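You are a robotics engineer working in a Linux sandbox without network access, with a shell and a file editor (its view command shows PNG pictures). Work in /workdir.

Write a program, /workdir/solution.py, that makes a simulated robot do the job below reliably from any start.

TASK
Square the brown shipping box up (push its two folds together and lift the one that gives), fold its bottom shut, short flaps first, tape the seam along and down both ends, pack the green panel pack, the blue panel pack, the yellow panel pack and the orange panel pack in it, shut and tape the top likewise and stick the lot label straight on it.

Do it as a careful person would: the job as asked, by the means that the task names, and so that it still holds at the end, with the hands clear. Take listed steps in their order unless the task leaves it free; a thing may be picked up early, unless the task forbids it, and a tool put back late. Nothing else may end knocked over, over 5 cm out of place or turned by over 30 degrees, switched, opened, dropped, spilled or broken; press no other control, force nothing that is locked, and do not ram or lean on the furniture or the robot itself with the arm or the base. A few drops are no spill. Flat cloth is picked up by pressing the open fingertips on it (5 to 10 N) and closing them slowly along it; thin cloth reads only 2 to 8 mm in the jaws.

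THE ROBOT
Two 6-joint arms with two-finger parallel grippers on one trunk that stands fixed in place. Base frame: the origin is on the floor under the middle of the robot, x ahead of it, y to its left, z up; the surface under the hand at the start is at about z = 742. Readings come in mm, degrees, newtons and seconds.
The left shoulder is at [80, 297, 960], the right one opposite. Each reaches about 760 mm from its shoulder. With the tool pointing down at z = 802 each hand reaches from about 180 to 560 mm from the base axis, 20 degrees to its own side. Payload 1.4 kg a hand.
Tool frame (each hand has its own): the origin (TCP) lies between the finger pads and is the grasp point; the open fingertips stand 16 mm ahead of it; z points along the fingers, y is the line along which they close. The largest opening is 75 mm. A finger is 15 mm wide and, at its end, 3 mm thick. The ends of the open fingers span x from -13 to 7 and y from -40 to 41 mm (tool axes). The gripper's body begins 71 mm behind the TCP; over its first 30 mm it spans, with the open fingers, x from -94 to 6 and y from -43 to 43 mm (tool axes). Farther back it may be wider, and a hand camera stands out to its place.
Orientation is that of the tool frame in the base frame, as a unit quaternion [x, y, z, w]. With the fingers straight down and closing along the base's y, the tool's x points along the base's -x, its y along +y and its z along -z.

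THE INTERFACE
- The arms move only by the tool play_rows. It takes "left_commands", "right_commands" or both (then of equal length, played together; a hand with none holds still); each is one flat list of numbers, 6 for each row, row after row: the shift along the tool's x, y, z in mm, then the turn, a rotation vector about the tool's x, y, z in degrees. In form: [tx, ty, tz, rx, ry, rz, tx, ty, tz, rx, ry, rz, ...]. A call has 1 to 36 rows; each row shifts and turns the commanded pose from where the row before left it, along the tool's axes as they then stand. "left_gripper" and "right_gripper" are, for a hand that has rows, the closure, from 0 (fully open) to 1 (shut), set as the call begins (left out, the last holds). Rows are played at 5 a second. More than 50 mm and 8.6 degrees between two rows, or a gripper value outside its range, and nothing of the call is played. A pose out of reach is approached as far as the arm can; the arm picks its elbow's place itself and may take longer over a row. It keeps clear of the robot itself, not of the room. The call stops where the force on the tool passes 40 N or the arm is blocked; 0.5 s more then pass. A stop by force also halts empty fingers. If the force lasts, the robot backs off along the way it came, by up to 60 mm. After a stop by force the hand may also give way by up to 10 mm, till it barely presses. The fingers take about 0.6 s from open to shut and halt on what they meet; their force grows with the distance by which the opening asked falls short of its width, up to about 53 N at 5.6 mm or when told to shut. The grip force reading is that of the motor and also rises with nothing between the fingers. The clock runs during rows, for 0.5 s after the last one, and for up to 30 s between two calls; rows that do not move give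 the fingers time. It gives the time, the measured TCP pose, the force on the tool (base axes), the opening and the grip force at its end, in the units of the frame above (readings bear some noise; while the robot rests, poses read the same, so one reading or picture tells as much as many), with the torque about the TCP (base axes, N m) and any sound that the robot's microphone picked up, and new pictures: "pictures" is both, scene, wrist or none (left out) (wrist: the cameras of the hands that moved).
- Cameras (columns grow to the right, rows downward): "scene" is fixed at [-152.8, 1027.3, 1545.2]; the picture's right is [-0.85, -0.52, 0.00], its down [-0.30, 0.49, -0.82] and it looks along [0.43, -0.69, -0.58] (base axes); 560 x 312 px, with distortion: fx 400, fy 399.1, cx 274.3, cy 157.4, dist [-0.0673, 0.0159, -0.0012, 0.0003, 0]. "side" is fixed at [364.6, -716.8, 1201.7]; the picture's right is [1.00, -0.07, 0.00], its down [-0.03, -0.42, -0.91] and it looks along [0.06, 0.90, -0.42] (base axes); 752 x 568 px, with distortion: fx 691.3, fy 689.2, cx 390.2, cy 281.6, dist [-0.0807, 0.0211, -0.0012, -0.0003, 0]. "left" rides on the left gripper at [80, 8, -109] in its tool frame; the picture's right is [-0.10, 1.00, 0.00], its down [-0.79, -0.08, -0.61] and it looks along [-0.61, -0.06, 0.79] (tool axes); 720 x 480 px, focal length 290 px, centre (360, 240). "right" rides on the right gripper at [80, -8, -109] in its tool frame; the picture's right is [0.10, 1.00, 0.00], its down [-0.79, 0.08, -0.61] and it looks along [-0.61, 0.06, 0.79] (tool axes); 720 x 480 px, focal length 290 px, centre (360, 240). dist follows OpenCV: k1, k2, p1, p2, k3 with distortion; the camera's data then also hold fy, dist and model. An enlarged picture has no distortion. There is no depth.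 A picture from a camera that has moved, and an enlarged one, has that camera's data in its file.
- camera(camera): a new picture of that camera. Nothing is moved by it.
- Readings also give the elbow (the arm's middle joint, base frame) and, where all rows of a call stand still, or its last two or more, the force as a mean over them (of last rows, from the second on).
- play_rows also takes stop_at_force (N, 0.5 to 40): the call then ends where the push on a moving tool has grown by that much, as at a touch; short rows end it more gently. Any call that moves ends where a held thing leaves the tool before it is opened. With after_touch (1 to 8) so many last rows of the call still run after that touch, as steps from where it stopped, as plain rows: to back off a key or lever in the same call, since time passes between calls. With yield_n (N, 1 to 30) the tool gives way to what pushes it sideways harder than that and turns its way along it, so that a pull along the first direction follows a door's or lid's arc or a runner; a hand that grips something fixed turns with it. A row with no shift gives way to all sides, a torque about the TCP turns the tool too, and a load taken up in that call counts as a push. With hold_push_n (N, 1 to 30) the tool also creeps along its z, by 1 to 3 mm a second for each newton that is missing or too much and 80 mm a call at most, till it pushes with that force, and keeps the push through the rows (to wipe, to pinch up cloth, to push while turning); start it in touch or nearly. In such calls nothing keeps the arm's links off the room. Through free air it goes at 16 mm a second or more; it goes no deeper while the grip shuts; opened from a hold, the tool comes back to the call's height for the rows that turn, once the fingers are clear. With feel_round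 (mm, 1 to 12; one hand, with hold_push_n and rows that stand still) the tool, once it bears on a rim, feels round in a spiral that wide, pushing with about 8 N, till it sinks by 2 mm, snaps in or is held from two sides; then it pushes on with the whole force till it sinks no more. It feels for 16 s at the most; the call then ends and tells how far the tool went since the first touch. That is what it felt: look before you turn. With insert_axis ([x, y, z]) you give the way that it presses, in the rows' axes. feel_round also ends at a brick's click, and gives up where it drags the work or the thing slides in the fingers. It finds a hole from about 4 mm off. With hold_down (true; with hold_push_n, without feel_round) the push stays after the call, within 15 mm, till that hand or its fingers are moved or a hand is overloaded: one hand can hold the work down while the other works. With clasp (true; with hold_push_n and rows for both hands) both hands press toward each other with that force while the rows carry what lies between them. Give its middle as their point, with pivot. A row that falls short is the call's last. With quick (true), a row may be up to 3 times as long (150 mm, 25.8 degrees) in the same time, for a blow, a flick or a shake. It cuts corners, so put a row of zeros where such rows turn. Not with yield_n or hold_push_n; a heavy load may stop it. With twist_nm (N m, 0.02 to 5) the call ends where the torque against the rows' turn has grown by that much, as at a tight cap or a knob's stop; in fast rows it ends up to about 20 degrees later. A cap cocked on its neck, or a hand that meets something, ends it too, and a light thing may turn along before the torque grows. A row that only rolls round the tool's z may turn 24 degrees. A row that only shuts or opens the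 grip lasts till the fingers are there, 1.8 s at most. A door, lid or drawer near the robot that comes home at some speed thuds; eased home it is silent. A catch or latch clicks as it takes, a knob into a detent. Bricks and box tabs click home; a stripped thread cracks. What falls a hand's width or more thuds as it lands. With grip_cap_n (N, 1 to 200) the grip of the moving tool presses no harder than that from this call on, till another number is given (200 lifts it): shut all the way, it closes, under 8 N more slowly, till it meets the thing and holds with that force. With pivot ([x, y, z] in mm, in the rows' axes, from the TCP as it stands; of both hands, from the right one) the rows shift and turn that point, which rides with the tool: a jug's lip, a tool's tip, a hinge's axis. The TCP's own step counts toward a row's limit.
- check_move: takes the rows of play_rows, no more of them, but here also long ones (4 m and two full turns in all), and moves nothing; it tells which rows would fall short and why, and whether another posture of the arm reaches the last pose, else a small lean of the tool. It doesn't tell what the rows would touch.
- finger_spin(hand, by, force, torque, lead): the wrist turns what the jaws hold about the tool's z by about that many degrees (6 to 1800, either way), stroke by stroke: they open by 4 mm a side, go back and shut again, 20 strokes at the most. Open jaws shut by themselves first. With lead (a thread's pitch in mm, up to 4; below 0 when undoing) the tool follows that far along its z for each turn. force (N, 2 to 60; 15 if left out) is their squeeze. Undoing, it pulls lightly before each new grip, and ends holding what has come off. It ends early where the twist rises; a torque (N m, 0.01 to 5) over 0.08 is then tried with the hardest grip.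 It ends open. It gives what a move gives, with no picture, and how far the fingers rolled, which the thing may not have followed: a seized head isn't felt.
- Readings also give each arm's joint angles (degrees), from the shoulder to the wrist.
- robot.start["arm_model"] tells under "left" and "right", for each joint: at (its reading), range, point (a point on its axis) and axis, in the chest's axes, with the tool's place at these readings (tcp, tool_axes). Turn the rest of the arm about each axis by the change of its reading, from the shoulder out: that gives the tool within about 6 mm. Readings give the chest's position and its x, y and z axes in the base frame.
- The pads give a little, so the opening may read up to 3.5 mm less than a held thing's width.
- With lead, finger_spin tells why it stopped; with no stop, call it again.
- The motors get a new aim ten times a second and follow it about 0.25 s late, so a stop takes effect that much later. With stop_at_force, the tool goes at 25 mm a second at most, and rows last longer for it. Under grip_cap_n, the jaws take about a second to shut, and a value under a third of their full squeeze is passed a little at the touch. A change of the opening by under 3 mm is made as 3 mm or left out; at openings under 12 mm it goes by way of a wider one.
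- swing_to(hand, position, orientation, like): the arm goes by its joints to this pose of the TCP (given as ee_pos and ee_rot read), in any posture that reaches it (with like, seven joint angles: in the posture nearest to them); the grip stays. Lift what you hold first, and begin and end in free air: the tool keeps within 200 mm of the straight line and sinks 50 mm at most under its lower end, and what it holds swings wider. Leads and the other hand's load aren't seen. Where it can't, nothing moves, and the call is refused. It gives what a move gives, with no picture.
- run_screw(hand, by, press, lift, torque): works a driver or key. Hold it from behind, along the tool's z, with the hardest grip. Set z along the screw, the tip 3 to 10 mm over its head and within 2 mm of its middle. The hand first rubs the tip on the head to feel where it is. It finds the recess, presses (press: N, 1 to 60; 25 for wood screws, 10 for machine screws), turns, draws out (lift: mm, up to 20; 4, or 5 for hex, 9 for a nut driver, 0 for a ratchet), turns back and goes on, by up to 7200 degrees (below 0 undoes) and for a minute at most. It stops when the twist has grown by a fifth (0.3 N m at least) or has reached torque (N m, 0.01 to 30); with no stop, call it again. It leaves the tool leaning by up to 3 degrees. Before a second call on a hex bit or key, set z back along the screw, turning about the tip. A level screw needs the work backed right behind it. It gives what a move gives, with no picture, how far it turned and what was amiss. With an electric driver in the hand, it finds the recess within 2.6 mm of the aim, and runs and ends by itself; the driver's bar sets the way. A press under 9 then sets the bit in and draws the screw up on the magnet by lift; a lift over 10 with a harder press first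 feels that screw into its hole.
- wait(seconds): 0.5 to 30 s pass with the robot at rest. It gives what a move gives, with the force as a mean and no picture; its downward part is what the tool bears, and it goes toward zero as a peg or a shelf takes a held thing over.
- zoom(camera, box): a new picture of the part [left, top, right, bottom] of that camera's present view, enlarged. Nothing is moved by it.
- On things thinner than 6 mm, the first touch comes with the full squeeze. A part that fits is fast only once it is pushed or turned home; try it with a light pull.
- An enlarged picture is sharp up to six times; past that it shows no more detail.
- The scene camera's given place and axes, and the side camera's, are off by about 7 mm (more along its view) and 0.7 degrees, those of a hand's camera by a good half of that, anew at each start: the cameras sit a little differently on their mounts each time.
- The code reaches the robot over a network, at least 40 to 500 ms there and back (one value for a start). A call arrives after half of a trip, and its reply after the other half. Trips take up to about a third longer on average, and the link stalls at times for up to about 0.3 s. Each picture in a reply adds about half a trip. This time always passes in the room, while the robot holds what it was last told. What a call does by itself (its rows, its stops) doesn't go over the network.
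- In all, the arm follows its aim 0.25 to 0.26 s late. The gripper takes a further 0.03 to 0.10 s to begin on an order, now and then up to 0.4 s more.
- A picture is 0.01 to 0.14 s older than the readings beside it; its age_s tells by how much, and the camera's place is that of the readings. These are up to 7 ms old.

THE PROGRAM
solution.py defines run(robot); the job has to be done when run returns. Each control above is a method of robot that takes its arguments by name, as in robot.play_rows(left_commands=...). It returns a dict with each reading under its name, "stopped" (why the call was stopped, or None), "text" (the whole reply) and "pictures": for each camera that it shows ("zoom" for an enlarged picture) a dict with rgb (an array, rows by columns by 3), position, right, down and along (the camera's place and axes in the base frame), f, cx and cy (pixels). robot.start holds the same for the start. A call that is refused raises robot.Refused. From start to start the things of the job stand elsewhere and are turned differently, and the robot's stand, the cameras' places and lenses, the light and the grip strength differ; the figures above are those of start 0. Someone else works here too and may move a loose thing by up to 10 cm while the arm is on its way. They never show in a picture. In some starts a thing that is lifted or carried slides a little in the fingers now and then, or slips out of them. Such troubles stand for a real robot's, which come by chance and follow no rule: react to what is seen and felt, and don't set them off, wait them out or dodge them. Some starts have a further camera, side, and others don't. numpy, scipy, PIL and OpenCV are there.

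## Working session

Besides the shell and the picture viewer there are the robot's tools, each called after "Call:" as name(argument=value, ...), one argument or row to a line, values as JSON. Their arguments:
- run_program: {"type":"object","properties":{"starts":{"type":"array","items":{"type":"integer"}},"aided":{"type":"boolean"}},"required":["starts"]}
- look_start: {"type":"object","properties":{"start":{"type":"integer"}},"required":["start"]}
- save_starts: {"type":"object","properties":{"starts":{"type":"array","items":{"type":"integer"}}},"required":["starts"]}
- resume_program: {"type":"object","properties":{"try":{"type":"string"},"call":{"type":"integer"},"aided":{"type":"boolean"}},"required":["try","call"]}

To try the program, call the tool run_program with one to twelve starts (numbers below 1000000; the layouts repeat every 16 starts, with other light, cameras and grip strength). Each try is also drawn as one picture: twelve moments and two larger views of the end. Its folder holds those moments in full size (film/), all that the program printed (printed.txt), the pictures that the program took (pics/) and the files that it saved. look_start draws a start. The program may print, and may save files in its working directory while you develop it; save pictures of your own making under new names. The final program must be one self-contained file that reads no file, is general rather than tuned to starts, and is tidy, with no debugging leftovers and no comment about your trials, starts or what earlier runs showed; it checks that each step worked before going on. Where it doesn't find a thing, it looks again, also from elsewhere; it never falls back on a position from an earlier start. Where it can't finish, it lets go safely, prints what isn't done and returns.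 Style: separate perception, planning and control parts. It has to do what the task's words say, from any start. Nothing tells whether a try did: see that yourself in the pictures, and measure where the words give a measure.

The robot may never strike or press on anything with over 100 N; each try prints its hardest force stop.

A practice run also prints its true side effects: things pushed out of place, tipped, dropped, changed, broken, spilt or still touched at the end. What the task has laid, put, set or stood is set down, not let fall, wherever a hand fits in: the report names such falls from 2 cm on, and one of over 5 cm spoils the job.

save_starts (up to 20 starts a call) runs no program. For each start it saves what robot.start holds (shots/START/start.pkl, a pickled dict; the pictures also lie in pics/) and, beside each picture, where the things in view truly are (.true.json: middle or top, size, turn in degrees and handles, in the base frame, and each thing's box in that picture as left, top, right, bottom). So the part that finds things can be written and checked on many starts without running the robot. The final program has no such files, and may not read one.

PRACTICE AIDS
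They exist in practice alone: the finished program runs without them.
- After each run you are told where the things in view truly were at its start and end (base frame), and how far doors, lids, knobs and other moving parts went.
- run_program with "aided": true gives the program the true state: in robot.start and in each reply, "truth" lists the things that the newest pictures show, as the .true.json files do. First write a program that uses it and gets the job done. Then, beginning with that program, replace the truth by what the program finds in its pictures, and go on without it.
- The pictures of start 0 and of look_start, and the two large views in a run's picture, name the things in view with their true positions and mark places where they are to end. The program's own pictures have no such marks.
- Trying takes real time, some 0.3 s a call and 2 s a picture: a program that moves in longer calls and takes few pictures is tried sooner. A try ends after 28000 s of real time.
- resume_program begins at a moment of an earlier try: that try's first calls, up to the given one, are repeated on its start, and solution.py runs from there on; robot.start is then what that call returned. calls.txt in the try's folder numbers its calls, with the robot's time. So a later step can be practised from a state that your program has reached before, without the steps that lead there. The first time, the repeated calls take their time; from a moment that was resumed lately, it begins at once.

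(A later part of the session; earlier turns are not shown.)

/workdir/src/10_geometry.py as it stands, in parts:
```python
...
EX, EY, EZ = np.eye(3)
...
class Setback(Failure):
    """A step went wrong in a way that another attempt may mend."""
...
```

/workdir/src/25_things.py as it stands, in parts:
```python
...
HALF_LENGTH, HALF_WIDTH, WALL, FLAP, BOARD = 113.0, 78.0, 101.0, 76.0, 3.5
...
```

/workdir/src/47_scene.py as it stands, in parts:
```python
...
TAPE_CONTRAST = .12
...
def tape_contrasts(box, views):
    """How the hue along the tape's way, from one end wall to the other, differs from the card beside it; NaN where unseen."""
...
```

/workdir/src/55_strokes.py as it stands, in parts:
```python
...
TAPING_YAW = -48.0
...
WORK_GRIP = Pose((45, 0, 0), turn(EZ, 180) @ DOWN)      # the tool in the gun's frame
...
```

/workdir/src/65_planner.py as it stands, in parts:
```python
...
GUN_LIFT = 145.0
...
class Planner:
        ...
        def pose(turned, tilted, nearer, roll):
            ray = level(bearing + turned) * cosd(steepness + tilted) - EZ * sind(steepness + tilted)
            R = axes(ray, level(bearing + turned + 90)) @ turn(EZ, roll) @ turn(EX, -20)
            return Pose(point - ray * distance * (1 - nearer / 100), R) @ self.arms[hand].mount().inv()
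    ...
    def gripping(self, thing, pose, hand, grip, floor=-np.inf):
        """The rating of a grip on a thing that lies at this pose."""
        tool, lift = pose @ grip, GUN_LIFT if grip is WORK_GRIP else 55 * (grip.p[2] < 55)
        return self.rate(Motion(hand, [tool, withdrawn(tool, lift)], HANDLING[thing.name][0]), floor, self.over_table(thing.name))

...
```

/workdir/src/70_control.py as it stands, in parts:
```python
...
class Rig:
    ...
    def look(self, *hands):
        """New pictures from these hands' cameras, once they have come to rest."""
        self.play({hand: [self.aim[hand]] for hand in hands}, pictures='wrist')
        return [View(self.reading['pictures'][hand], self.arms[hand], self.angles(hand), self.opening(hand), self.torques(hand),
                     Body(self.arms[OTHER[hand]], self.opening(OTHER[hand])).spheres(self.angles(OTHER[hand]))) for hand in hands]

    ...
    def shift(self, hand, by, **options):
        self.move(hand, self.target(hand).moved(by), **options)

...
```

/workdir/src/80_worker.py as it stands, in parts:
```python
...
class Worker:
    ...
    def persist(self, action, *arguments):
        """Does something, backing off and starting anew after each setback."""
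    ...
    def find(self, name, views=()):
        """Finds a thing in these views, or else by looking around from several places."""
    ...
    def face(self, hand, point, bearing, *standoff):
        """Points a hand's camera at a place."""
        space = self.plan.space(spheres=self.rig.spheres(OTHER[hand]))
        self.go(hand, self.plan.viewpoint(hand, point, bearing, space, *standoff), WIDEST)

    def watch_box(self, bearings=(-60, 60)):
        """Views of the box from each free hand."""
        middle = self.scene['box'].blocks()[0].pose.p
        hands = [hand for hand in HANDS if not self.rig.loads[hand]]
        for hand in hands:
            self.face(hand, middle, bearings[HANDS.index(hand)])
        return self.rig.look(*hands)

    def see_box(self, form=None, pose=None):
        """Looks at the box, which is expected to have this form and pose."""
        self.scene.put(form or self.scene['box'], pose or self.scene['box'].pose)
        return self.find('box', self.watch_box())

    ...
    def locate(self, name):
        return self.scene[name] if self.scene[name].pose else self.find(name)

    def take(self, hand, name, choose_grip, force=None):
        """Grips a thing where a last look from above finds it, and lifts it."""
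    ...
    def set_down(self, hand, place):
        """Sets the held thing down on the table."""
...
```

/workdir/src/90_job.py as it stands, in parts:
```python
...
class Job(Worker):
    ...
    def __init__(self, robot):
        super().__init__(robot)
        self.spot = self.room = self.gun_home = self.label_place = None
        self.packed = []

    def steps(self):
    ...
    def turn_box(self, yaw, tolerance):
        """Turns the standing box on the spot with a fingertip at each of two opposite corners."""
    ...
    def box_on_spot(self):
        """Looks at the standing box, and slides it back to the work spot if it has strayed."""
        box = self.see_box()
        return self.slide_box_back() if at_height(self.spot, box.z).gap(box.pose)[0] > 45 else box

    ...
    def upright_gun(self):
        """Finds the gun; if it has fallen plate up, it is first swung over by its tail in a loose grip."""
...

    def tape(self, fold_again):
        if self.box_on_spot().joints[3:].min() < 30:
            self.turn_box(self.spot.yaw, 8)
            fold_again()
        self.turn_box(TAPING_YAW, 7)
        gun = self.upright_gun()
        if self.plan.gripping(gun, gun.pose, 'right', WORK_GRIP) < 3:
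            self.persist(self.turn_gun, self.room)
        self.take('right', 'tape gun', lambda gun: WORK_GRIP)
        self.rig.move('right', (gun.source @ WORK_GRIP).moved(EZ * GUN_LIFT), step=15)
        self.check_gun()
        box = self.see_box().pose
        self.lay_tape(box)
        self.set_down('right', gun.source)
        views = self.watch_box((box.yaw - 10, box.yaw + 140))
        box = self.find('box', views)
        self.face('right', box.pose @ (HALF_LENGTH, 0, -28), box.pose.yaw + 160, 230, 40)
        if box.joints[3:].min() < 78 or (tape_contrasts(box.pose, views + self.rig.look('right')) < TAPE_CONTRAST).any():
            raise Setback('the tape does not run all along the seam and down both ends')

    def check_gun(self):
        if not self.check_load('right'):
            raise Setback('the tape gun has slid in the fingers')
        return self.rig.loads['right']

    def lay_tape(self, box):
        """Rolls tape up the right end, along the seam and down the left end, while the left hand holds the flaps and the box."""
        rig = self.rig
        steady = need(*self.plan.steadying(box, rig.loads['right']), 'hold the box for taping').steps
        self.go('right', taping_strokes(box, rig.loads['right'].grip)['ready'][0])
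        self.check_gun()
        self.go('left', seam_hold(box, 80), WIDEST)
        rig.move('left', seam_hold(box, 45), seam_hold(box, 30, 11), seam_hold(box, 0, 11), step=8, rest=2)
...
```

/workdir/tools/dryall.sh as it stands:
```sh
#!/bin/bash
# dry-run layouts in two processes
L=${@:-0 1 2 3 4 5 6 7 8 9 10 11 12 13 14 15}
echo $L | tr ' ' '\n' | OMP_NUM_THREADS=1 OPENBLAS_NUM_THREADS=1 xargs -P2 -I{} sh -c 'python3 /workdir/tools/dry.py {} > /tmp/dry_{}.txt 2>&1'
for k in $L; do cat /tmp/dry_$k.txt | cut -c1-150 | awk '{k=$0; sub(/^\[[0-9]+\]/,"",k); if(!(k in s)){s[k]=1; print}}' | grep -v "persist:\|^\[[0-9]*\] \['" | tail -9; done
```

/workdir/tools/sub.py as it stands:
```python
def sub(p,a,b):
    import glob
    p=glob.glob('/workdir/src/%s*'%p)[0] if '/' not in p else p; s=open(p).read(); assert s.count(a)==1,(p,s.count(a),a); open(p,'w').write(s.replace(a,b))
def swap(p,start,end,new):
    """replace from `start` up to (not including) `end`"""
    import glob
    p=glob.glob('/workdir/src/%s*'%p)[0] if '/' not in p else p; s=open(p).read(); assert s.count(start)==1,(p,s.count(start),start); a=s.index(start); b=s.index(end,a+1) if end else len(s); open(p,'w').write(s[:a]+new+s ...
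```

View /workdir/runs/107_start191/film.png

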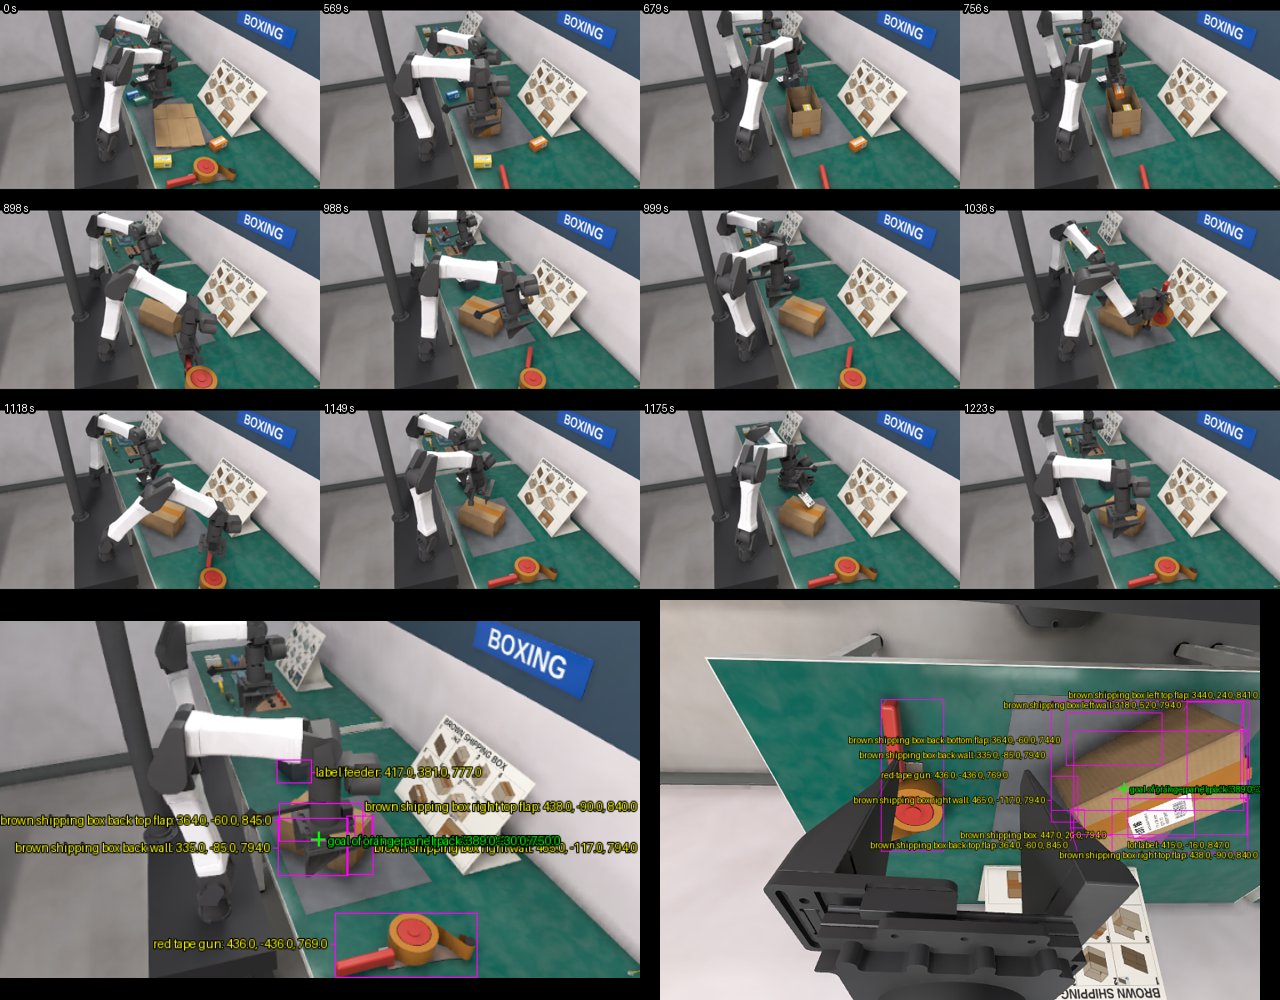

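```bash
cd /workdir && cat > /tmp/e.py <<'EOF'
exec(open('/workdir/tools/sub.py').read())
swap('90','    def tape(self, fold_again):','    def check_gun(self):','''    def tape(self, fold_again):
        if not self.tape_unchecked:
            if self.box_on_spot().joints[3:].min() < 30:
                self.turn_box(self.spot.yaw, 8)
                fold_again()
            self.turn_box(TAPING_YAW, 7)
            gun = self.take_gun_to_work()
            self.lay_tape(self.see_box().pose)
            self.tape_unchecked = True
            self.set_down('right', gun.source)
        self.locate('tape gun')
        holds, self.tape_unchecked = self.tape_holds(), False
        if not holds:
            raise Setback('the tape does not run all along the seam and down both ends')

    def tape_holds(self):
        yaw = self.scene['box'].pose.yaw
        views = self.watch_box((yaw - 10, yaw + 140))
        box = self.find('box', views)
        self.face('right', box.pose @ (HALF_LENGTH, 0, -28), box.pose.yaw + 160, 230, 40)
        return box.joints[3:].min() > 78 and not (tape_contrasts(box.pose, views + self.rig.look('right')) < TAPE_CONTRAST).any()

    def take_gun_to_work(self):
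        gun = self.upright_gun()
        if self.plan.gripping(gun, gun.pose, 'right', WORK_GRIP) < 3:
            self.persist(self.turn_gun, self.room)
            self.upright_gun()
        self.take('right', 'tape gun', lambda gun: WORK_GRIP)
        self.rig.shift('right', EZ * (GUN_LIFT - 55), step=15)
        return self.check_gun().thing

''')
sub('90',"        self.packed = []\n","        self.packed, self.tape_unchecked = [], False\n")
EOF
cat tools/sub.py; python3 /tmp/e.py; grep -n "def check_gun" -B3 -A3 src/90_job.py;  ./build.py; tools/dryall.sh 0 3
```

```text
def sub(p,a,b):
    import glob
    p=glob.glob('/workdir/src/%s*'%p)[0] if '/' not in p else p; s=open(p).read(); assert s.count(a)==1,(p,s.count(a),a); open(p,'w').write(s.replace(a,b))
def swap(p,start,end,new):
    """replace from `start` up to (not including) `end`"""
    import glob
    p=glob.glob('/workdir/src/%s*'%p)[0] if '/' not in p else p; s=open(p).read(); assert s.count(start)==1,(p,s.count(start),start); a=s.index(start); b=s.index(end,a+1) if end else len(s); open(p,'w').write(s[:a]+new+s[b:])
403-        self.rig.shift('right', EZ * (GUN_LIFT - 55), step=15)
404-        return self.check_gun().thing
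405-
406:    def check_gun(self):
407-        if not self.check_load('right'):
408-            raise Setback('the tape gun has slid in the fingers')
409-        return self.rig.loads['right']
== layout 0
[439] reached step 16 t 1059.7
   cpu 35
== layout 3
[446] reached step 16 t 1111.2
   cpu 43
```

Call:
run_program(
  starts=[192,193,194,195,196,197,198,199,200,201,202,203],
  aided=true,
)

```text
start 192: the program ran to its end; ended at 1458 s after 709 calls; force stops 0; side effects: none; picture: runs/110_start192/film.png
truly, at the start (base frame, mm): brown shipping box middle [430.0, 105.0, 744.0], turned -94.0 degrees; green panel pack middle [298.0, 418.0, 760.0], turned -43.0 degrees; brown shipping box inside top [385.0, 108.0, 820.0], turned -94.0 degrees; blue panel pack middle [335.0, 299.0, 760.0], turned 27.0 degrees; yellow panel pack middle [322.0, -218.0, 761.0], turned -16.0 degrees; orange panel pack middle [494.0, -202.0, 760.0], turned 10.0 degrees; lot label middle [397.0, 425.0, 815.0], turned -84.0 degrees; brown shipping box back bottom flap middle [330.0, -38.0, 753.0], turned to 0.0 degrees (shut 90.0, open 0.0); brown shipping box right bottom flap middle [331.0, -73.0, 746.0], turned to -0.0 degrees (shut 90.0, open 0.0); brown shipping box back wall middle [418.0, -45.0, 753.0], turned to 178.0 degrees (shut 90.0, open 0.0); brown shipping box right wall middle [415.0, -80.0, 746.0], turned to 2.0 degrees (shut 90.0, open 0.0); label feeder middle [434.0, 429.0, 777.0], turned -84.0 degrees; brown shipping box front bottom flap middle [341.0, 112.0, 744.0], turned to 0.0 degrees (shut 90.0, open 0.0); brown shipping box left bottom flap middle [348.0, 147.0, 750.0], turned to 0.0 degrees (shut 90.0, open 0.0); brown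 shipping box left wall middle [433.0, 140.0, 750.0], turned to 2.0 degrees (shut 90.0, open 0.0); brown shipping box back top flap middle [507.0, -52.0, 753.0], turned to 0.0 degrees (shut 90.0, open 0.0)
truly, at the end (base frame, mm): brown shipping box middle [481.0, 72.0, 794.0], turned -49.0 degrees; green panel pack middle [445.0, 45.0, 768.0], turned 131.0 degrees; brown shipping box inside top [423.0, 21.0, 750.0], turned -49.0 degrees; blue panel pack middle [402.0, 3.0, 767.0], turned -48.0 degrees; yellow panel pack middle [438.0, 48.0, 808.0], turned 132.0 degrees; orange panel pack middle [391.0, 7.0, 808.0], turned 131.0 degrees; lot label middle [456.0, 43.0, 847.0], turned -139.0 degrees; label feeder middle [434.0, 429.0, 777.0], turned -84.0 degrees; red tape gun middle [454.0, -330.0, 769.0], turned 7.0 degrees; brown shipping box left wall middle [351.0, 102.0, 794.0], turned to 87.4 degrees (shut 90.0, open 0.0); brown shipping box left top flap middle [378.0, 75.0, 841.0], turned to 90.0 degrees (shut 90.0, open 0.0); brown shipping box back wall middle [370.0, -35.0, 794.0], turned to 92.6 degrees (shut 90.0, open 0.0); brown shipping box back top flap middle [398.0, -9.0, 845.0], turned to 90.2 degrees (shut 90.0, open 0.0); brown shipping box left bottom flap middle [378.0, 75.0, 747.0], turned to 89.7 degrees (shut 90.0, open 0.0); brown shipping box front top flap middle [452.0, 46.0, 845.0], turned to 90.3 degrees (shut 90.0, open 0.0); brown shipping box right wall middle [499.0, -66.0, 794.0], turned to 87.4 degrees (shut 90.0, open 0.0)
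truly, parts that move: brown shipping box back bottom flap turns from 90 (shut) to 0 (open) degrees: 0 at the start, 0 to 90.4 on the way, 90 at the end; brown shipping box right bottom flap turns from 90 (shut) to 0 (open) degrees: -0 at the start, -0 to 169.9 on the way, 89.7 at the end; brown shipping box back wall turns from 90 (shut) to 0 (open) degrees: 178 at the start, 45 to 178 on the way, 92.6 at the end; brown shipping box right wall turns from 90 (shut) to 0 (open) degrees: 2 at the start, 2 to 135 on the way, 87.4 at the end; brown shipping box front bottom flap turns from 90 (shut) to 0 (open) degrees: 0 at the start, 0 to 90.4 on the way, 90 at the end; brown shipping box left bottom flap turns from 90 (shut) to 0 (open) degrees: 0 at the start, 0 to 169.6 on the way, 89.7 at the end; brown shipping box left wall turns from 90 (shut) to 0 (open) degrees: 2 at the start, 2 to 135 on the way, 87.4 at the end; brown shipping box back top flap turns from 90 (shut) to 0 (open) degrees: 0 at the start, -1.3 to 90.4 on the way, 90.2 at the end
[184] Trying again: a move was out of reach.
[259] Trying again: the tape gun has slid in the fingers.
[551] Trying again: a move was stopped in row 7 (right hand): the held thing left the tool.
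[709] reached step 16 t 1458.3

start 193: the program ran to its end; ended at 1286 s after 607 calls; force stops 0; side effects: none; picture: runs/110_start193/film.png
truly, at the start (base frame, mm): brown shipping box middle [466.0, 70.0, 744.0], turned -109.0 degrees; green panel pack middle [342.0, 334.0, 760.0], turned -118.0 degrees; brown shipping box inside top [424.0, 84.0, 820.0], turned -109.0 degrees; blue panel pack middle [492.0, 295.0, 760.0], turned -14.0 degrees; yellow panel pack middle [259.0, -202.0, 761.0], turned 96.0 degrees; orange panel pack middle [400.0, -230.0, 760.0], turned 170.0 degrees; lot label middle [507.0, 411.0, 815.0], turned -90.0 degrees; brown shipping box back bottom flap middle [333.0, -43.0, 753.0], turned to 0.0 degrees (shut 90.0, open 0.0); brown shipping box right bottom flap middle [325.0, -77.0, 746.0], turned to -0.0 degrees (shut 90.0, open 0.0); brown shipping box back wall middle [417.0, -72.0, 753.0], turned to 178.0 degrees (shut 90.0, open 0.0); brown shipping box front bottom flap middle [382.0, 99.0, 744.0], turned to 0.0 degrees (shut 90.0, open 0.0); brown shipping box left bottom flap middle [398.0, 131.0, 750.0], turned to 0.0 degrees (shut 90.0, open 0.0); brown shipping box back top flap middle [501.0, -101.0, 753.0], turned to 0.0 degrees (shut 90.0, open 0.0); brown shipping box left wall middle [478.0, 103.0, 750.0], turned to 2.0 degrees (shut 90.0, open 0.0); brown shipping box front top flap middle [550.0, 40.0, 744.0], turned to 0.0 degrees (shut 90.0, open 0.0); brown shipping box left top flap middle [558.0, 75.0, 750.0], turned to 0.0 degrees (shut 90.0, open 0.0)
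truly, at the end (base frame, mm): brown shipping box middle [463.0, 40.0, 794.0], turned -47.0 degrees; green panel pack middle [426.0, 10.0, 767.0], turned 133.0 degrees; brown shipping box inside top [407.0, -12.0, 750.0], turned -47.0 degrees; blue panel pack middle [383.0, -33.0, 768.0], turned -48.0 degrees; orange panel pack middle [373.0, -27.0, 808.0], turned -47.0 degrees; lot label middle [436.0, 11.0, 847.0], turned -137.0 degrees; red tape gun middle [426.0, -375.0, 769.0], turned -10.0 degrees; brown shipping box left wall middle [333.0, 68.0, 794.0], turned to 87.4 degrees (shut 90.0, open 0.0); brown shipping box left top flap middle [360.0, 41.0, 841.0], turned to 89.9 degrees (shut 90.0, open 0.0); brown shipping box back wall middle [355.0, -69.0, 794.0], turned to 92.6 degrees (shut 90.0, open 0.0); brown shipping box back top flap middle [383.0, -43.0, 845.0], turned to 90.2 degrees (shut 90.0, open 0.0); label feeder middle [545.0, 411.0, 777.0], turned -90.0 degrees; brown shipping box right top flap middle [458.0, -70.0, 839.0], turned to 92.7 degrees (shut 90.0, open 0.0); brown shipping box right wall middle [485.0, -97.0, 794.0], turned to 87.4 degrees (shut 90.0, open 0.0); brown shipping box front top flap middle [435.0, 14.0, 845.0], turned to 90.2 degrees (shut 90.0, open 0.0); brown shipping box left bottom flap middle [360.0, 41.0, 747.0], turned to 89.7 degrees (shut 90.0, open 0.0)
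truly, parts that move: brown shipping box back bottom flap turns from 90 (shut) to 0 (open) degrees: 0 at the start, -1.5 to 90.3 on the way, 90 at the end; brown shipping box right bottom flap turns from 90 (shut) to 0 (open) degrees: -0 at the start, -0 to 166.9 on the way, 89.7 at the end; brown shipping box back wall turns from 90 (shut) to 0 (open) degrees: 178 at the start, 45 to 178 on the way, 92.6 at the end; brown shipping box front bottom flap turns from 90 (shut) to 0 (open) degrees: 0 at the start, -1.5 to 90.4 on the way, 90 at the end; brown shipping box left bottom flap turns from 90 (shut) to 0 (open) degrees: 0 at the start, 0 to 169.6 on the way, 89.7 at the end; brown shipping box back top flap turns from 90 (shut) to 0 (open) degrees: 0 at the start, -0.9 to 90.4 on the way, 90.2 at the end; brown shipping box left wall turns from 90 (shut) to 0 (open) degrees: 2 at the start, 2 to 135 on the way, 87.4 at the end; brown shipping box front top flap turns from 90 (shut) to 0 (open) degrees: 0 at the start, 0 to 90.2 on the way, 90.2 at the end
[607] reached step 16 t 1286.0

start 194: the program ran to its end; ended at 1388 s after 709 calls; force stops 0; side effects: none; picture: runs/110_start194/film.png
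truly, at the start (base frame, mm): brown shipping box middle [399.0, 56.0, 744.0], turned -103.0 degrees; green panel pack middle [497.0, 432.0, 760.0], turned 100.0 degrees; brown shipping box inside top [356.0, 66.0, 820.0], turned -103.0 degrees; blue panel pack middle [545.0, 254.0, 761.0], turned -108.0 degrees; yellow panel pack middle [317.0, -274.0, 760.0], turned -14.0 degrees; orange panel pack middle [474.0, -274.0, 760.0], turned -161.0 degrees; lot label middle [390.0, 314.0, 815.0], turned -93.0 degrees; label feeder middle [428.0, 312.0, 777.0], turned -93.0 degrees; brown shipping box back bottom flap middle [279.0, -70.0, 753.0], turned to 0.0 degrees (shut 90.0, open 0.0); brown shipping box left bottom flap middle [324.0, 109.0, 750.0], turned to 0.0 degrees (shut 90.0, open 0.0); brown shipping box right bottom flap middle [275.0, -106.0, 746.0], turned to -0.0 degrees (shut 90.0, open 0.0); brown shipping box back wall middle [365.0, -90.0, 753.0], turned to 178.0 degrees (shut 90.0, open 0.0); brown shipping box left wall middle [407.0, 90.0, 750.0], turned to 2.0 degrees (shut 90.0, open 0.0); brown shipping box front bottom flap middle [312.0, 76.0, 744.0], turned to 0.0 degrees (shut 90.0, open 0.0); brown shipping box right wall middle [357.0, -125.0, 746.0], turned to 2.0 degrees (shut 90.0, open 0.0); brown shipping box left top flap middle [490.0, 71.0, 750.0], turned to 0.0 degrees (shut 90.0, open 0.0)
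truly, at the end (base frame, mm): brown shipping box middle [437.0, -3.0, 794.0], turned -48.0 degrees; green panel pack middle [401.0, -32.0, 769.0], turned -49.0 degrees; brown shipping box inside top [380.0, -54.0, 750.0], turned -48.0 degrees; blue panel pack middle [357.0, -73.0, 767.0], turned 132.0 degrees; yellow panel pack middle [395.0, -19.0, 809.0], turned 132.0 degrees; orange panel pack middle [348.0, -64.0, 808.0], turned -48.0 degrees; lot label middle [407.0, -35.0, 847.0], turned -139.0 degrees; label feeder middle [428.0, 312.0, 777.0], turned -93.0 degrees; red tape gun middle [438.0, -412.0, 769.0], turned 2.0 degrees; brown shipping box back top flap middle [355.0, -84.0, 845.0], turned to 90.2 degrees (shut 90.0, open 0.0); brown shipping box back wall middle [327.0, -110.0, 794.0], turned to 92.6 degrees (shut 90.0, open 0.0); brown shipping box right top flap middle [430.0, -112.0, 839.0], turned to 92.7 degrees (shut 90.0, open 0.0); brown shipping box right wall middle [456.0, -140.0, 794.0], turned to 87.4 degrees (shut 90.0, open 0.0); brown shipping box back bottom flap middle [355.0, -84.0, 744.0], turned to 90.0 degrees (shut 90.0, open 0.0); brown shipping box front top flap middle [408.0, -28.0, 845.0], turned to 90.0 degrees (shut 90.0, open 0.0); brown shipping box left wall middle [307.0, 27.0, 794.0], turned to 87.4 degrees (shut 90.0, open 0.0)
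truly, parts that move: brown shipping box back bottom flap turns from 90 (shut) to 0 (open) degrees: 0 at the start, -1.5 to 90.4 on the way, 90 at the end; brown shipping box left bottom flap turns from 90 (shut) to 0 (open) degrees: 0 at the start, 0 to 168.9 on the way, 89.7 at the end; brown shipping box right bottom flap turns from 90 (shut) to 0 (open) degrees: -0 at the start, -0 to 169.4 on the way, 89.7 at the end; brown shipping box back wall turns from 90 (shut) to 0 (open) degrees: 178 at the start, 45 to 178 on the way, 92.6 at the end; brown shipping box left wall turns from 90 (shut) to 0 (open) degrees: 2 at the start, 2 to 135 on the way, 87.4 at the end; brown shipping box front bottom flap turns from 90 (shut) to 0 (open) degrees: 0 at the start, -1.3 to 90.4 on the way, 90 at the end; brown shipping box right wall turns from 90 (shut) to 0 (open) degrees: 2 at the start, 2 to 135 on the way, 87.4 at the end; brown shipping box left top flap turns from 90 (shut) to 0 (open) degrees: 0 at the start, -0.5 to 98.4 on the way, 89.9 at the end
[709] reached step 16 t 1387.5

start 195: the program ran to its end; ended at 1392 s after 682 calls; force stops 0; side effects: none; picture: runs/110_start195/film.png
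truly, at the start (base frame, mm): brown shipping box middle [343.0, -61.0, 744.0], turned -76.0 degrees; green panel pack middle [283.0, 133.0, 760.0], turned -1.0 degrees; brown shipping box inside top [299.0, -72.0, 820.0], turned -76.0 degrees; blue panel pack middle [208.0, 236.0, 760.0], turned -90.0 degrees; yellow panel pack middle [233.0, -403.0, 761.0], turned -106.0 degrees; orange panel pack middle [482.0, -419.0, 760.0], turned -102.0 degrees; lot label middle [395.0, 248.0, 815.0], turned -85.0 degrees; brown shipping box back wall middle [379.0, -207.0, 753.0], turned to 178.0 degrees (shut 90.0, open 0.0); brown shipping box back bottom flap middle [293.0, -228.0, 753.0], turned to 0.0 degrees (shut 90.0, open 0.0); brown shipping box right wall middle [388.0, -241.0, 746.0], turned to 2.0 degrees (shut 90.0, open 0.0); brown shipping box right bottom flap middle [305.0, -261.0, 746.0], turned to -0.0 degrees (shut 90.0, open 0.0); brown shipping box back top flap middle [465.0, -185.0, 753.0], turned to 0.0 degrees (shut 90.0, open 0.0); brown shipping box right top flap middle [470.0, -220.0, 746.0], turned to -0.0 degrees (shut 90.0, open 0.0); brown shipping box front bottom flap middle [256.0, -83.0, 744.0], turned to 0.0 degrees (shut 90.0, open 0.0); brown shipping box left wall middle [334.0, -27.0, 750.0], turned to 2.0 degrees (shut 90.0, open 0.0); brown shipping box left bottom flap middle [252.0, -48.0, 750.0], turned to 0.0 degrees (shut 90.0, open 0.0)
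truly, at the end (base frame, mm): brown shipping box middle [451.0, 3.0, 794.0], turned -49.0 degrees; green panel pack middle [414.0, -25.0, 767.0], turned -48.0 degrees; brown shipping box inside top [393.0, -48.0, 750.0], turned -49.0 degrees; blue panel pack middle [367.0, -66.0, 768.0], turned -49.0 degrees; yellow panel pack middle [407.0, -17.0, 808.0], turned -48.0 degrees; orange panel pack middle [361.0, -62.0, 808.0], turned 131.0 degrees; lot label middle [426.0, -28.0, 848.0], turned -139.0 degrees; label feeder middle [435.0, 252.0, 777.0], turned -83.0 degrees; red tape gun middle [307.0, -580.0, 769.0], turned 1.0 degrees; brown shipping box back top flap middle [368.0, -78.0, 845.0], turned to 90.2 degrees (shut 90.0, open 0.0); brown shipping box back wall middle [339.0, -104.0, 794.0], turned to 92.6 degrees (shut 90.0, open 0.0); brown shipping box right top flap middle [442.0, -107.0, 840.0], turned to 92.5 degrees (shut 90.0, open 0.0); brown shipping box right wall middle [469.0, -135.0, 794.0], turned to 87.4 degrees (shut 90.0, open 0.0); brown shipping box left wall middle [321.0, 34.0, 794.0], turned to 87.4 degrees (shut 90.0, open 0.0); brown shipping box left top flap middle [348.0, 6.0, 841.0], turned to 89.9 degrees (shut 90.0, open 0.0); brown shipping box back bottom flap middle [368.0, -78.0, 744.0], turned to 90.0 degrees (shut 90.0, open 0.0)
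truly, parts that move: brown shipping box back wall turns from 90 (shut) to 0 (open) degrees: 178 at the start, 45 to 178 on the way, 92.6 at the end; brown shipping box back bottom flap turns from 90 (shut) to 0 (open) degrees: 0 at the start, 0 to 90.4 on the way, 90 at the end; brown shipping box right wall turns from 90 (shut) to 0 (open) degrees: 2 at the start, 2 to 135 on the way, 87.4 at the end; brown shipping box right bottom flap turns from 90 (shut) to 0 (open) degrees: -0 at the start, -0 to 170.1 on the way, 89.7 at the end; brown shipping box back top flap turns from 90 (shut) to 0 (open) degrees: 0 at the start, -1.1 to 90.4 on the way, 90.2 at the end; brown shipping box right top flap turns from 90 (shut) to 0 (open) degrees: -0 at the start, -0 to 168.8 on the way, 92.5 at the end; brown shipping box front bottom flap turns from 90 (shut) to 0 (open) degrees: 0 at the start, 0 to 90.4 on the way, 90 at the end; brown shipping box left wall turns from 90 (shut) to 0 (open) degrees: 2 at the start, 2 to 135 on the way, 87.4 at the end
[281] Trying again: the grip on the green panel pack missed.
[301] Trying again: a move was stopped in row 7 (left hand): the held thing left the tool.
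[558] Trying again: the tape gun has slid in the fingers.
[682] reached step 16 t 1392.2

start 196: the program ran to its end; ended at 1572 s after 795 calls; force stops 0; side effects: none; picture: runs/110_start196/film.png
truly, at the start (base frame, mm): brown shipping box middle [442.0, -61.0, 744.0], turned -100.0 degrees; green panel pack middle [276.0, 236.0, 760.0], turned 158.0 degrees; brown shipping box inside top [398.0, -53.0, 820.0], turned -100.0 degrees; blue panel pack middle [307.0, 132.0, 761.0], turned 107.0 degrees; yellow panel pack middle [411.0, -356.0, 761.0], turned -177.0 degrees; orange panel pack middle [556.0, -378.0, 761.0], turned -34.0 degrees; lot label middle [433.0, 298.0, 815.0], turned -97.0 degrees; brown shipping box back bottom flap middle [328.0, -193.0, 753.0], turned to 0.0 degrees (shut 90.0, open 0.0); brown shipping box back wall middle [416.0, -209.0, 753.0], turned to 178.0 degrees (shut 90.0, open 0.0); brown shipping box right bottom flap middle [326.0, -228.0, 746.0], turned to -0.0 degrees (shut 90.0, open 0.0); brown shipping box left bottom flap middle [365.0, -12.0, 750.0], turned to 0.0 degrees (shut 90.0, open 0.0); brown shipping box front bottom flap middle [354.0, -46.0, 744.0], turned to 0.0 degrees (shut 90.0, open 0.0); brown shipping box back top flap middle [503.0, -224.0, 753.0], turned to 0.0 degrees (shut 90.0, open 0.0); brown shipping box left wall middle [448.0, -27.0, 750.0], turned to 2.0 degrees (shut 90.0, open 0.0); brown shipping box front top flap middle [529.0, -77.0, 744.0], turned to 0.0 degrees (shut 90.0, open 0.0); brown shipping box left top flap middle [532.0, -42.0, 750.0], turned to 0.0 degrees (shut 90.0, open 0.0)
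truly, at the end (base frame, mm): brown shipping box middle [434.0, 4.0, 794.0], turned -49.0 degrees; green panel pack middle [397.0, -25.0, 767.0], turned 132.0 degrees; brown shipping box inside top [376.0, -46.0, 750.0], turned -49.0 degrees; blue panel pack middle [355.0, -67.0, 769.0], turned 131.0 degrees; yellow panel pack middle [389.0, -11.0, 808.0], turned -47.0 degrees; orange panel pack middle [342.0, -58.0, 809.0], turned 131.0 degrees; lot label middle [408.0, -29.0, 847.0], turned -140.0 degrees; label feeder middle [471.0, 294.0, 777.0], turned -97.0 degrees; brown shipping box back top flap middle [351.0, -76.0, 845.0], turned to 90.2 degrees (shut 90.0, open 0.0); brown shipping box back wall middle [322.0, -101.0, 794.0], turned to 92.6 degrees (shut 90.0, open 0.0); brown shipping box right top flap middle [425.0, -105.0, 839.0], turned to 93.5 degrees (shut 90.0, open 0.0); brown shipping box right wall middle [451.0, -133.0, 794.0], turned to 87.4 degrees (shut 90.0, open 0.0); brown shipping box left wall middle [305.0, 36.0, 794.0], turned to 87.4 degrees (shut 90.0, open 0.0); brown shipping box left top flap middle [331.0, 8.0, 841.0], turned to 89.9 degrees (shut 90.0, open 0.0); brown shipping box back bottom flap middle [351.0, -76.0, 744.0], turned to 90.0 degrees (shut 90.0, open 0.0); brown shipping box front top flap middle [405.0, -21.0, 845.0], turned to 90.0 degrees (shut 90.0, open 0.0)
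truly, parts that move: brown shipping box back bottom flap turns from 90 (shut) to 0 (open) degrees: 0 at the start, 0 to 90.2 on the way, 90 at the end; brown shipping box back wall turns from 90 (shut) to 0 (open) degrees: 178 at the start, 45 to 178 on the way, 92.6 at the end; brown shipping box right bottom flap turns from 90 (shut) to 0 (open) degrees: -0 at the start, -0 to 169.1 on the way, 89.7 at the end; brown shipping box left bottom flap turns from 90 (shut) to 0 (open) degrees: 0 at the start, 0 to 169.8 on the way, 89.7 at the end; brown shipping box front bottom flap turns from 90 (shut) to 0 (open) degrees: 0 at the start, 0 to 90.4 on the way, 90 at the end; brown shipping box back top flap turns from 90 (shut) to 0 (open) degrees: 0 at the start, -1.5 to 90.4 on the way, 90.2 at the end; brown shipping box left wall turns from 90 (shut) to 0 (open) degrees: 2 at the start, 2 to 135 on the way, 87.4 at the end; brown shipping box front top flap turns from 90 (shut) to 0 (open) degrees: 0 at the start, 0 to 90 on the way, 90 at the end
[427] Trying again: a move was stopped in row 1 (left hand): the held thing left the tool.
[553] Trying again: a move was stopped in row 7 (right hand): the held thing left the tool.
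[795] reached step 16 t 1572.1

start 197: the program ran to its end; ended at 1107 s after 615 calls; force stops 0; side effects: none; picture: runs/110_start197/film.png
truly, at the start (base frame, mm): brown shipping box middle [485.0, 28.0, 744.0], turned -90.0 degrees; green panel pack middle [349.0, 305.0, 760.0], turned 62.0 degrees; brown shipping box inside top [441.0, 28.0, 820.0], turned -90.0 degrees; blue panel pack middle [552.0, 241.0, 760.0], turned -32.0 degrees; yellow panel pack middle [434.0, -283.0, 761.0], turned 116.0 degrees; orange panel pack middle [535.0, -287.0, 760.0], turned 172.0 degrees; lot label middle [458.0, 355.0, 815.0], turned -66.0 degrees; brown shipping box back bottom flap middle [397.0, -122.0, 753.0], turned to 0.0 degrees (shut 90.0, open 0.0); brown shipping box right bottom flap middle [401.0, -157.0, 746.0], turned to -0.0 degrees (shut 90.0, open 0.0); brown shipping box back wall middle [486.0, -122.0, 753.0], turned to 178.0 degrees (shut 90.0, open 0.0); brown shipping box front bottom flap middle [397.0, 28.0, 744.0], turned to 0.0 degrees (shut 90.0, open 0.0); brown shipping box right wall middle [486.0, -157.0, 746.0], turned to 2.0 degrees (shut 90.0, open 0.0); brown shipping box left bottom flap middle [400.0, 63.0, 750.0], turned to 0.0 degrees (shut 90.0, open 0.0); brown shipping box left wall middle [485.0, 63.0, 750.0], turned to 2.0 degrees (shut 90.0, open 0.0); label feeder middle [493.0, 371.0, 777.0], turned -66.0 degrees; brown shipping box back top flap middle [575.0, -121.0, 753.0], turned to 0.0 degrees (shut 90.0, open 0.0)
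truly, at the end (base frame, mm): brown shipping box middle [482.0, 51.0, 794.0], turned -49.0 degrees; green panel pack middle [448.0, 23.0, 769.0], turned 130.0 degrees; brown shipping box inside top [424.0, 1.0, 750.0], turned -49.0 degrees; blue panel pack middle [400.0, -15.0, 768.0], turned -50.0 degrees; yellow panel pack middle [439.0, 34.0, 809.0], turned 131.0 degrees; orange panel pack middle [392.0, -10.0, 808.0], turned -49.0 degrees; lot label middle [454.0, 22.0, 847.0], turned -140.0 degrees; label feeder middle [493.0, 371.0, 777.0], turned -66.0 degrees; brown shipping box left wall middle [353.0, 83.0, 794.0], turned to 87.4 degrees (shut 90.0, open 0.0); brown shipping box left top flap middle [379.0, 56.0, 841.0], turned to 89.9 degrees (shut 90.0, open 0.0); brown shipping box back wall middle [370.0, -54.0, 794.0], turned to 92.6 degrees (shut 90.0, open 0.0); brown shipping box back top flap middle [399.0, -29.0, 845.0], turned to 90.2 degrees (shut 90.0, open 0.0); brown shipping box right top flap middle [473.0, -58.0, 840.0], turned to 91.7 degrees (shut 90.0, open 0.0); red tape gun middle [544.0, -429.0, 769.0], turned 10.0 degrees; brown shipping box left bottom flap middle [379.0, 56.0, 747.0], turned to 89.7 degrees (shut 90.0, open 0.0); brown shipping box right wall middle [499.0, -86.0, 794.0], turned to 87.4 degrees (shut 90.0, open 0.0)
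truly, parts that move: brown shipping box back bottom flap turns from 90 (shut) to 0 (open) degrees: 0 at the start, -0.2 to 90.5 on the way, 90 at the end; brown shipping box right bottom flap turns from 90 (shut) to 0 (open) degrees: -0 at the start, -0 to 170.4 on the way, 89.7 at the end; brown shipping box back wall turns from 90 (shut) to 0 (open) degrees: 178 at the start, 45 to 178 on the way, 92.6 at the end; brown shipping box front bottom flap turns from 90 (shut) to 0 (open) degrees: 0 at the start, -0.2 to 90.5 on the way, 90 at the end; brown shipping box right wall turns from 90 (shut) to 0 (open) degrees: 2 at the start, 2 to 135 on the way, 87.4 at the end; brown shipping box left bottom flap turns from 90 (shut) to 0 (open) degrees: 0 at the start, 0 to 169.7 on the way, 89.7 at the end; brown shipping box left wall turns from 90 (shut) to 0 (open) degrees: 2 at the start, 2 to 135 on the way, 87.4 at the end; brown shipping box back top flap turns from 90 (shut) to 0 (open) degrees: 0 at the start, -0.8 to 90.4 on the way, 90.2 at the end
[615] reached step 16 t 1106.5

start 198: the program ran to its end; ended at 1111 s after 594 calls; force stops 0; side effects: none; picture: runs/110_start198/film.png
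truly, at the start (base frame, mm): brown shipping box middle [344.0, -63.0, 744.0], turned -85.0 degrees; green panel pack middle [477.0, 362.0, 760.0], turned -120.0 degrees; brown shipping box inside top [300.0, -67.0, 820.0], turned -85.0 degrees; blue panel pack middle [372.0, 193.0, 760.0], turned -23.0 degrees; yellow panel pack middle [390.0, -347.0, 760.0], turned 9.0 degrees; orange panel pack middle [517.0, -330.0, 761.0], turned -128.0 degrees; lot label middle [567.0, 248.0, 815.0], turned -66.0 degrees; brown shipping box back wall middle [357.0, -212.0, 753.0], turned to 178.0 degrees (shut 90.0, open 0.0); brown shipping box front bottom flap middle [256.0, -71.0, 744.0], turned to 0.0 degrees (shut 90.0, open 0.0); brown shipping box back bottom flap middle [268.0, -220.0, 753.0], turned to 0.0 degrees (shut 90.0, open 0.0); brown shipping box left wall middle [341.0, -28.0, 750.0], turned to 2.0 degrees (shut 90.0, open 0.0); brown shipping box left bottom flap middle [256.0, -35.0, 750.0], turned to 0.0 degrees (shut 90.0, open 0.0); brown shipping box right wall middle [360.0, -248.0, 746.0], turned to 2.0 degrees (shut 90.0, open 0.0); brown shipping box right bottom flap middle [275.0, -255.0, 746.0], turned to -0.0 degrees (shut 90.0, open 0.0); brown shipping box front top flap middle [433.0, -55.0, 744.0], turned to 0.0 degrees (shut 90.0, open 0.0); brown shipping box back top flap middle [445.0, -205.0, 753.0], turned to 0.0 degrees (shut 90.0, open 0.0)
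truly, at the end (base frame, mm): brown shipping box middle [468.0, 33.0, 794.0], turned -49.0 degrees; green panel pack middle [434.0, 5.0, 769.0], turned 130.0 degrees; brown shipping box inside top [410.0, -17.0, 750.0], turned -49.0 degrees; blue panel pack middle [386.0, -38.0, 769.0], turned -49.0 degrees; yellow panel pack middle [423.0, 12.0, 809.0], turned 130.0 degrees; orange panel pack middle [373.0, -28.0, 809.0], turned -49.0 degrees; lot label middle [440.0, 2.0, 847.0], turned -140.0 degrees; red tape gun middle [446.0, -476.0, 769.0], turned -8.0 degrees; brown shipping box left wall middle [339.0, 66.0, 794.0], turned to 87.4 degrees (shut 90.0, open 0.0); brown shipping box back wall middle [355.0, -71.0, 794.0], turned to 92.6 degrees (shut 90.0, open 0.0); brown shipping box left top flap middle [365.0, 38.0, 841.0], turned to 89.9 degrees (shut 90.0, open 0.0); brown shipping box back top flap middle [384.0, -47.0, 845.0], turned to 90.2 degrees (shut 90.0, open 0.0); brown shipping box right top flap middle [458.0, -76.0, 840.0], turned to 91.2 degrees (shut 90.0, open 0.0); brown shipping box right wall middle [484.0, -104.0, 794.0], turned to 87.4 degrees (shut 90.0, open 0.0); brown shipping box left bottom flap middle [365.0, 38.0, 747.0], turned to 89.7 degrees (shut 90.0, open 0.0); brown shipping box front top flap middle [439.0, 8.0, 845.0], turned to 90.2 degrees (shut 90.0, open 0.0)
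truly, parts that move: brown shipping box back wall turns from 90 (shut) to 0 (open) degrees: 178 at the start, 45 to 178 on the way, 92.6 at the end; brown shipping box front bottom flap turns from 90 (shut) to 0 (open) degrees: 0 at the start, 0 to 90.3 on the way, 90 at the end; brown shipping box back bottom flap turns from 90 (shut) to 0 (open) degrees: 0 at the start, 0 to 90.2 on the way, 90 at the end; brown shipping box left wall turns from 90 (shut) to 0 (open) degrees: 2 at the start, 2 to 135 on the way, 87.4 at the end; brown shipping box left bottom flap turns from 90 (shut) to 0 (open) degrees: 0 at the start, 0 to 168 on the way, 89.7 at the end; brown shipping box right wall turns from 90 (shut) to 0 (open) degrees: 2 at the start, 2 to 135 on the way, 87.4 at the end; brown shipping box right bottom flap turns from 90 (shut) to 0 (open) degrees: -0 at the start, -0 to 166.6 on the way, 89.7 at the end; brown shipping box front top flap turns from 90 (shut) to 0 (open) degrees: 0 at the start, 0 to 90.2 on the way, 90.2 at the end
[594] reached step 16 t 1111.1

start 199: the program ran to its end; ended at 1275 s after 771 calls; force stops 0; side effects: none; picture: runs/110_start199/film.png
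truly, at the start (base frame, mm): brown shipping box middle [363.0, -91.0, 744.0], turned -82.0 degrees; green panel pack middle [317.0, 171.0, 760.0], turned 103.0 degrees; brown shipping box inside top [319.0, -96.0, 820.0], turned -82.0 degrees; blue panel pack middle [550.0, 85.0, 760.0], turned -9.0 degrees; yellow panel pack middle [388.0, -400.0, 761.0], turned 53.0 degrees; orange panel pack middle [596.0, -414.0, 761.0], turned -40.0 degrees; lot label middle [493.0, 214.0, 815.0], turned -74.0 degrees; brown shipping box back wall middle [383.0, -239.0, 753.0], turned to 178.0 degrees (shut 90.0, open 0.0); brown shipping box right wall middle [387.0, -274.0, 746.0], turned to 2.0 degrees (shut 90.0, open 0.0); brown shipping box back bottom flap middle [294.0, -251.0, 753.0], turned to 0.0 degrees (shut 90.0, open 0.0); brown shipping box right bottom flap middle [303.0, -285.0, 746.0], turned to -0.0 degrees (shut 90.0, open 0.0); brown shipping box back top flap middle [471.0, -228.0, 753.0], turned to 0.0 degrees (shut 90.0, open 0.0); brown shipping box right top flap middle [471.0, -263.0, 746.0], turned to -0.0 degrees (shut 90.0, open 0.0); brown shipping box front bottom flap middle [275.0, -102.0, 744.0], turned to 0.0 degrees (shut 90.0, open 0.0); brown shipping box front top flap middle [451.0, -79.0, 744.0], turned to 0.0 degrees (shut 90.0, open 0.0); brown shipping box left wall middle [358.0, -56.0, 750.0], turned to 2.0 degrees (shut 90.0, open 0.0)
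truly, at the end (base frame, mm): brown shipping box middle [453.0, 72.0, 794.0], turned -46.0 degrees; green panel pack middle [422.0, 42.0, 769.0], turned 133.0 degrees; brown shipping box inside top [397.0, 19.0, 750.0], turned -46.0 degrees; blue panel pack middle [377.0, 1.0, 769.0], turned -46.0 degrees; yellow panel pack middle [409.0, 53.0, 809.0], turned -47.0 degrees; orange panel pack middle [363.0, 7.0, 809.0], turned 134.0 degrees; lot label middle [493.0, 214.0, 815.0], turned -74.0 degrees; brown shipping box back top flap middle [369.0, -18.0, 868.0], turned to 53.2 degrees (shut 90.0, open 0.0); brown shipping box left top flap middle [350.0, 71.0, 842.0], turned to 88.7 degrees (shut 90.0, open 0.0); brown shipping box front top flap middle [432.0, 52.0, 870.0], turned to 49.2 degrees (shut 90.0, open 0.0); brown shipping box right top flap middle [450.0, -37.0, 840.0], turned to 91.4 degrees (shut 90.0, open 0.0); brown shipping box left wall middle [322.0, 97.0, 794.0], turned to 87.4 degrees (shut 90.0, open 0.0); brown shipping box back wall middle [347.0, -39.0, 794.0], turned to 92.6 degrees (shut 90.0, open 0.0); brown shipping box right wall middle [477.0, -64.0, 794.0], turned to 87.4 degrees (shut 90.0, open 0.0); brown shipping box left bottom flap middle [350.0, 71.0, 747.0], turned to 89.7 degrees (shut 90.0, open 0.0); brown shipping box back bottom flap middle [374.0, -12.0, 744.0], turned to 90.0 degrees (shut 90.0, open 0.0)
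truly, parts that move: brown shipping box back wall turns from 90 (shut) to 0 (open) degrees: 178 at the start, 45 to 178 on the way, 92.6 at the end; brown shipping box right wall turns from 90 (shut) to 0 (open) degrees: 2 at the start, 2 to 135 on the way, 87.4 at the end; brown shipping box back bottom flap turns from 90 (shut) to 0 (open) degrees: 0 at the start, 0 to 90.3 on the way, 90 at the end; brown shipping box right bottom flap turns from 90 (shut) to 0 (open) degrees: -0 at the start, -0 to 169.5 on the way, 89.7 at the end; brown shipping box back top flap turns from 90 (shut) to 0 (open) degrees: 0 at the start, -0.9 to 90.3 on the way, 53.2 at the end; brown shipping box right top flap turns from 90 (shut) to 0 (open) degrees: -0 at the start, -0 to 167.9 on the way, 91.4 at the end; brown shipping box front bottom flap turns from 90 (shut) to 0 (open) degrees: 0 at the start, 0 to 90.4 on the way, 90 at the end; brown shipping box front top flap turns from 90 (shut) to 0 (open) degrees: 0 at the start, 0 to 89.3 on the way, 49.2 at the end
[159] Trying again: a move was stopped in row 6 (left hand): the held thing left the tool.
[318] Trying again: the tape gun has slid in the fingers.
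[547] Trying again: the grip on the orange panel pack missed.
[686] Trying again: a move was stopped in row 17 (right hand): the held thing left the tool.
[726] Trying again: the grip on the tape gun missed.
[727] Trying again: there is no room or reach to grip the tape gun.
[728] Trying again: there is no room or reach to grip the tape gun.
[729] Trying again: there is no room or reach to grip the tape gun.
[730] Trying again: there is no room or reach to grip the tape gun.
[731] Trying again: there is no room or reach to grip the tape gun.
[736] Trying again: there is no room or reach to grip the tape gun.
[737] Trying again: there is no room or reach to grip the tape gun.
[738] Trying again: there is no room or reach to grip the tape gun.
[739] Trying again: there is no room or reach to grip the tape gun.
[740] Trying again: there is no room or reach to grip the tape gun.
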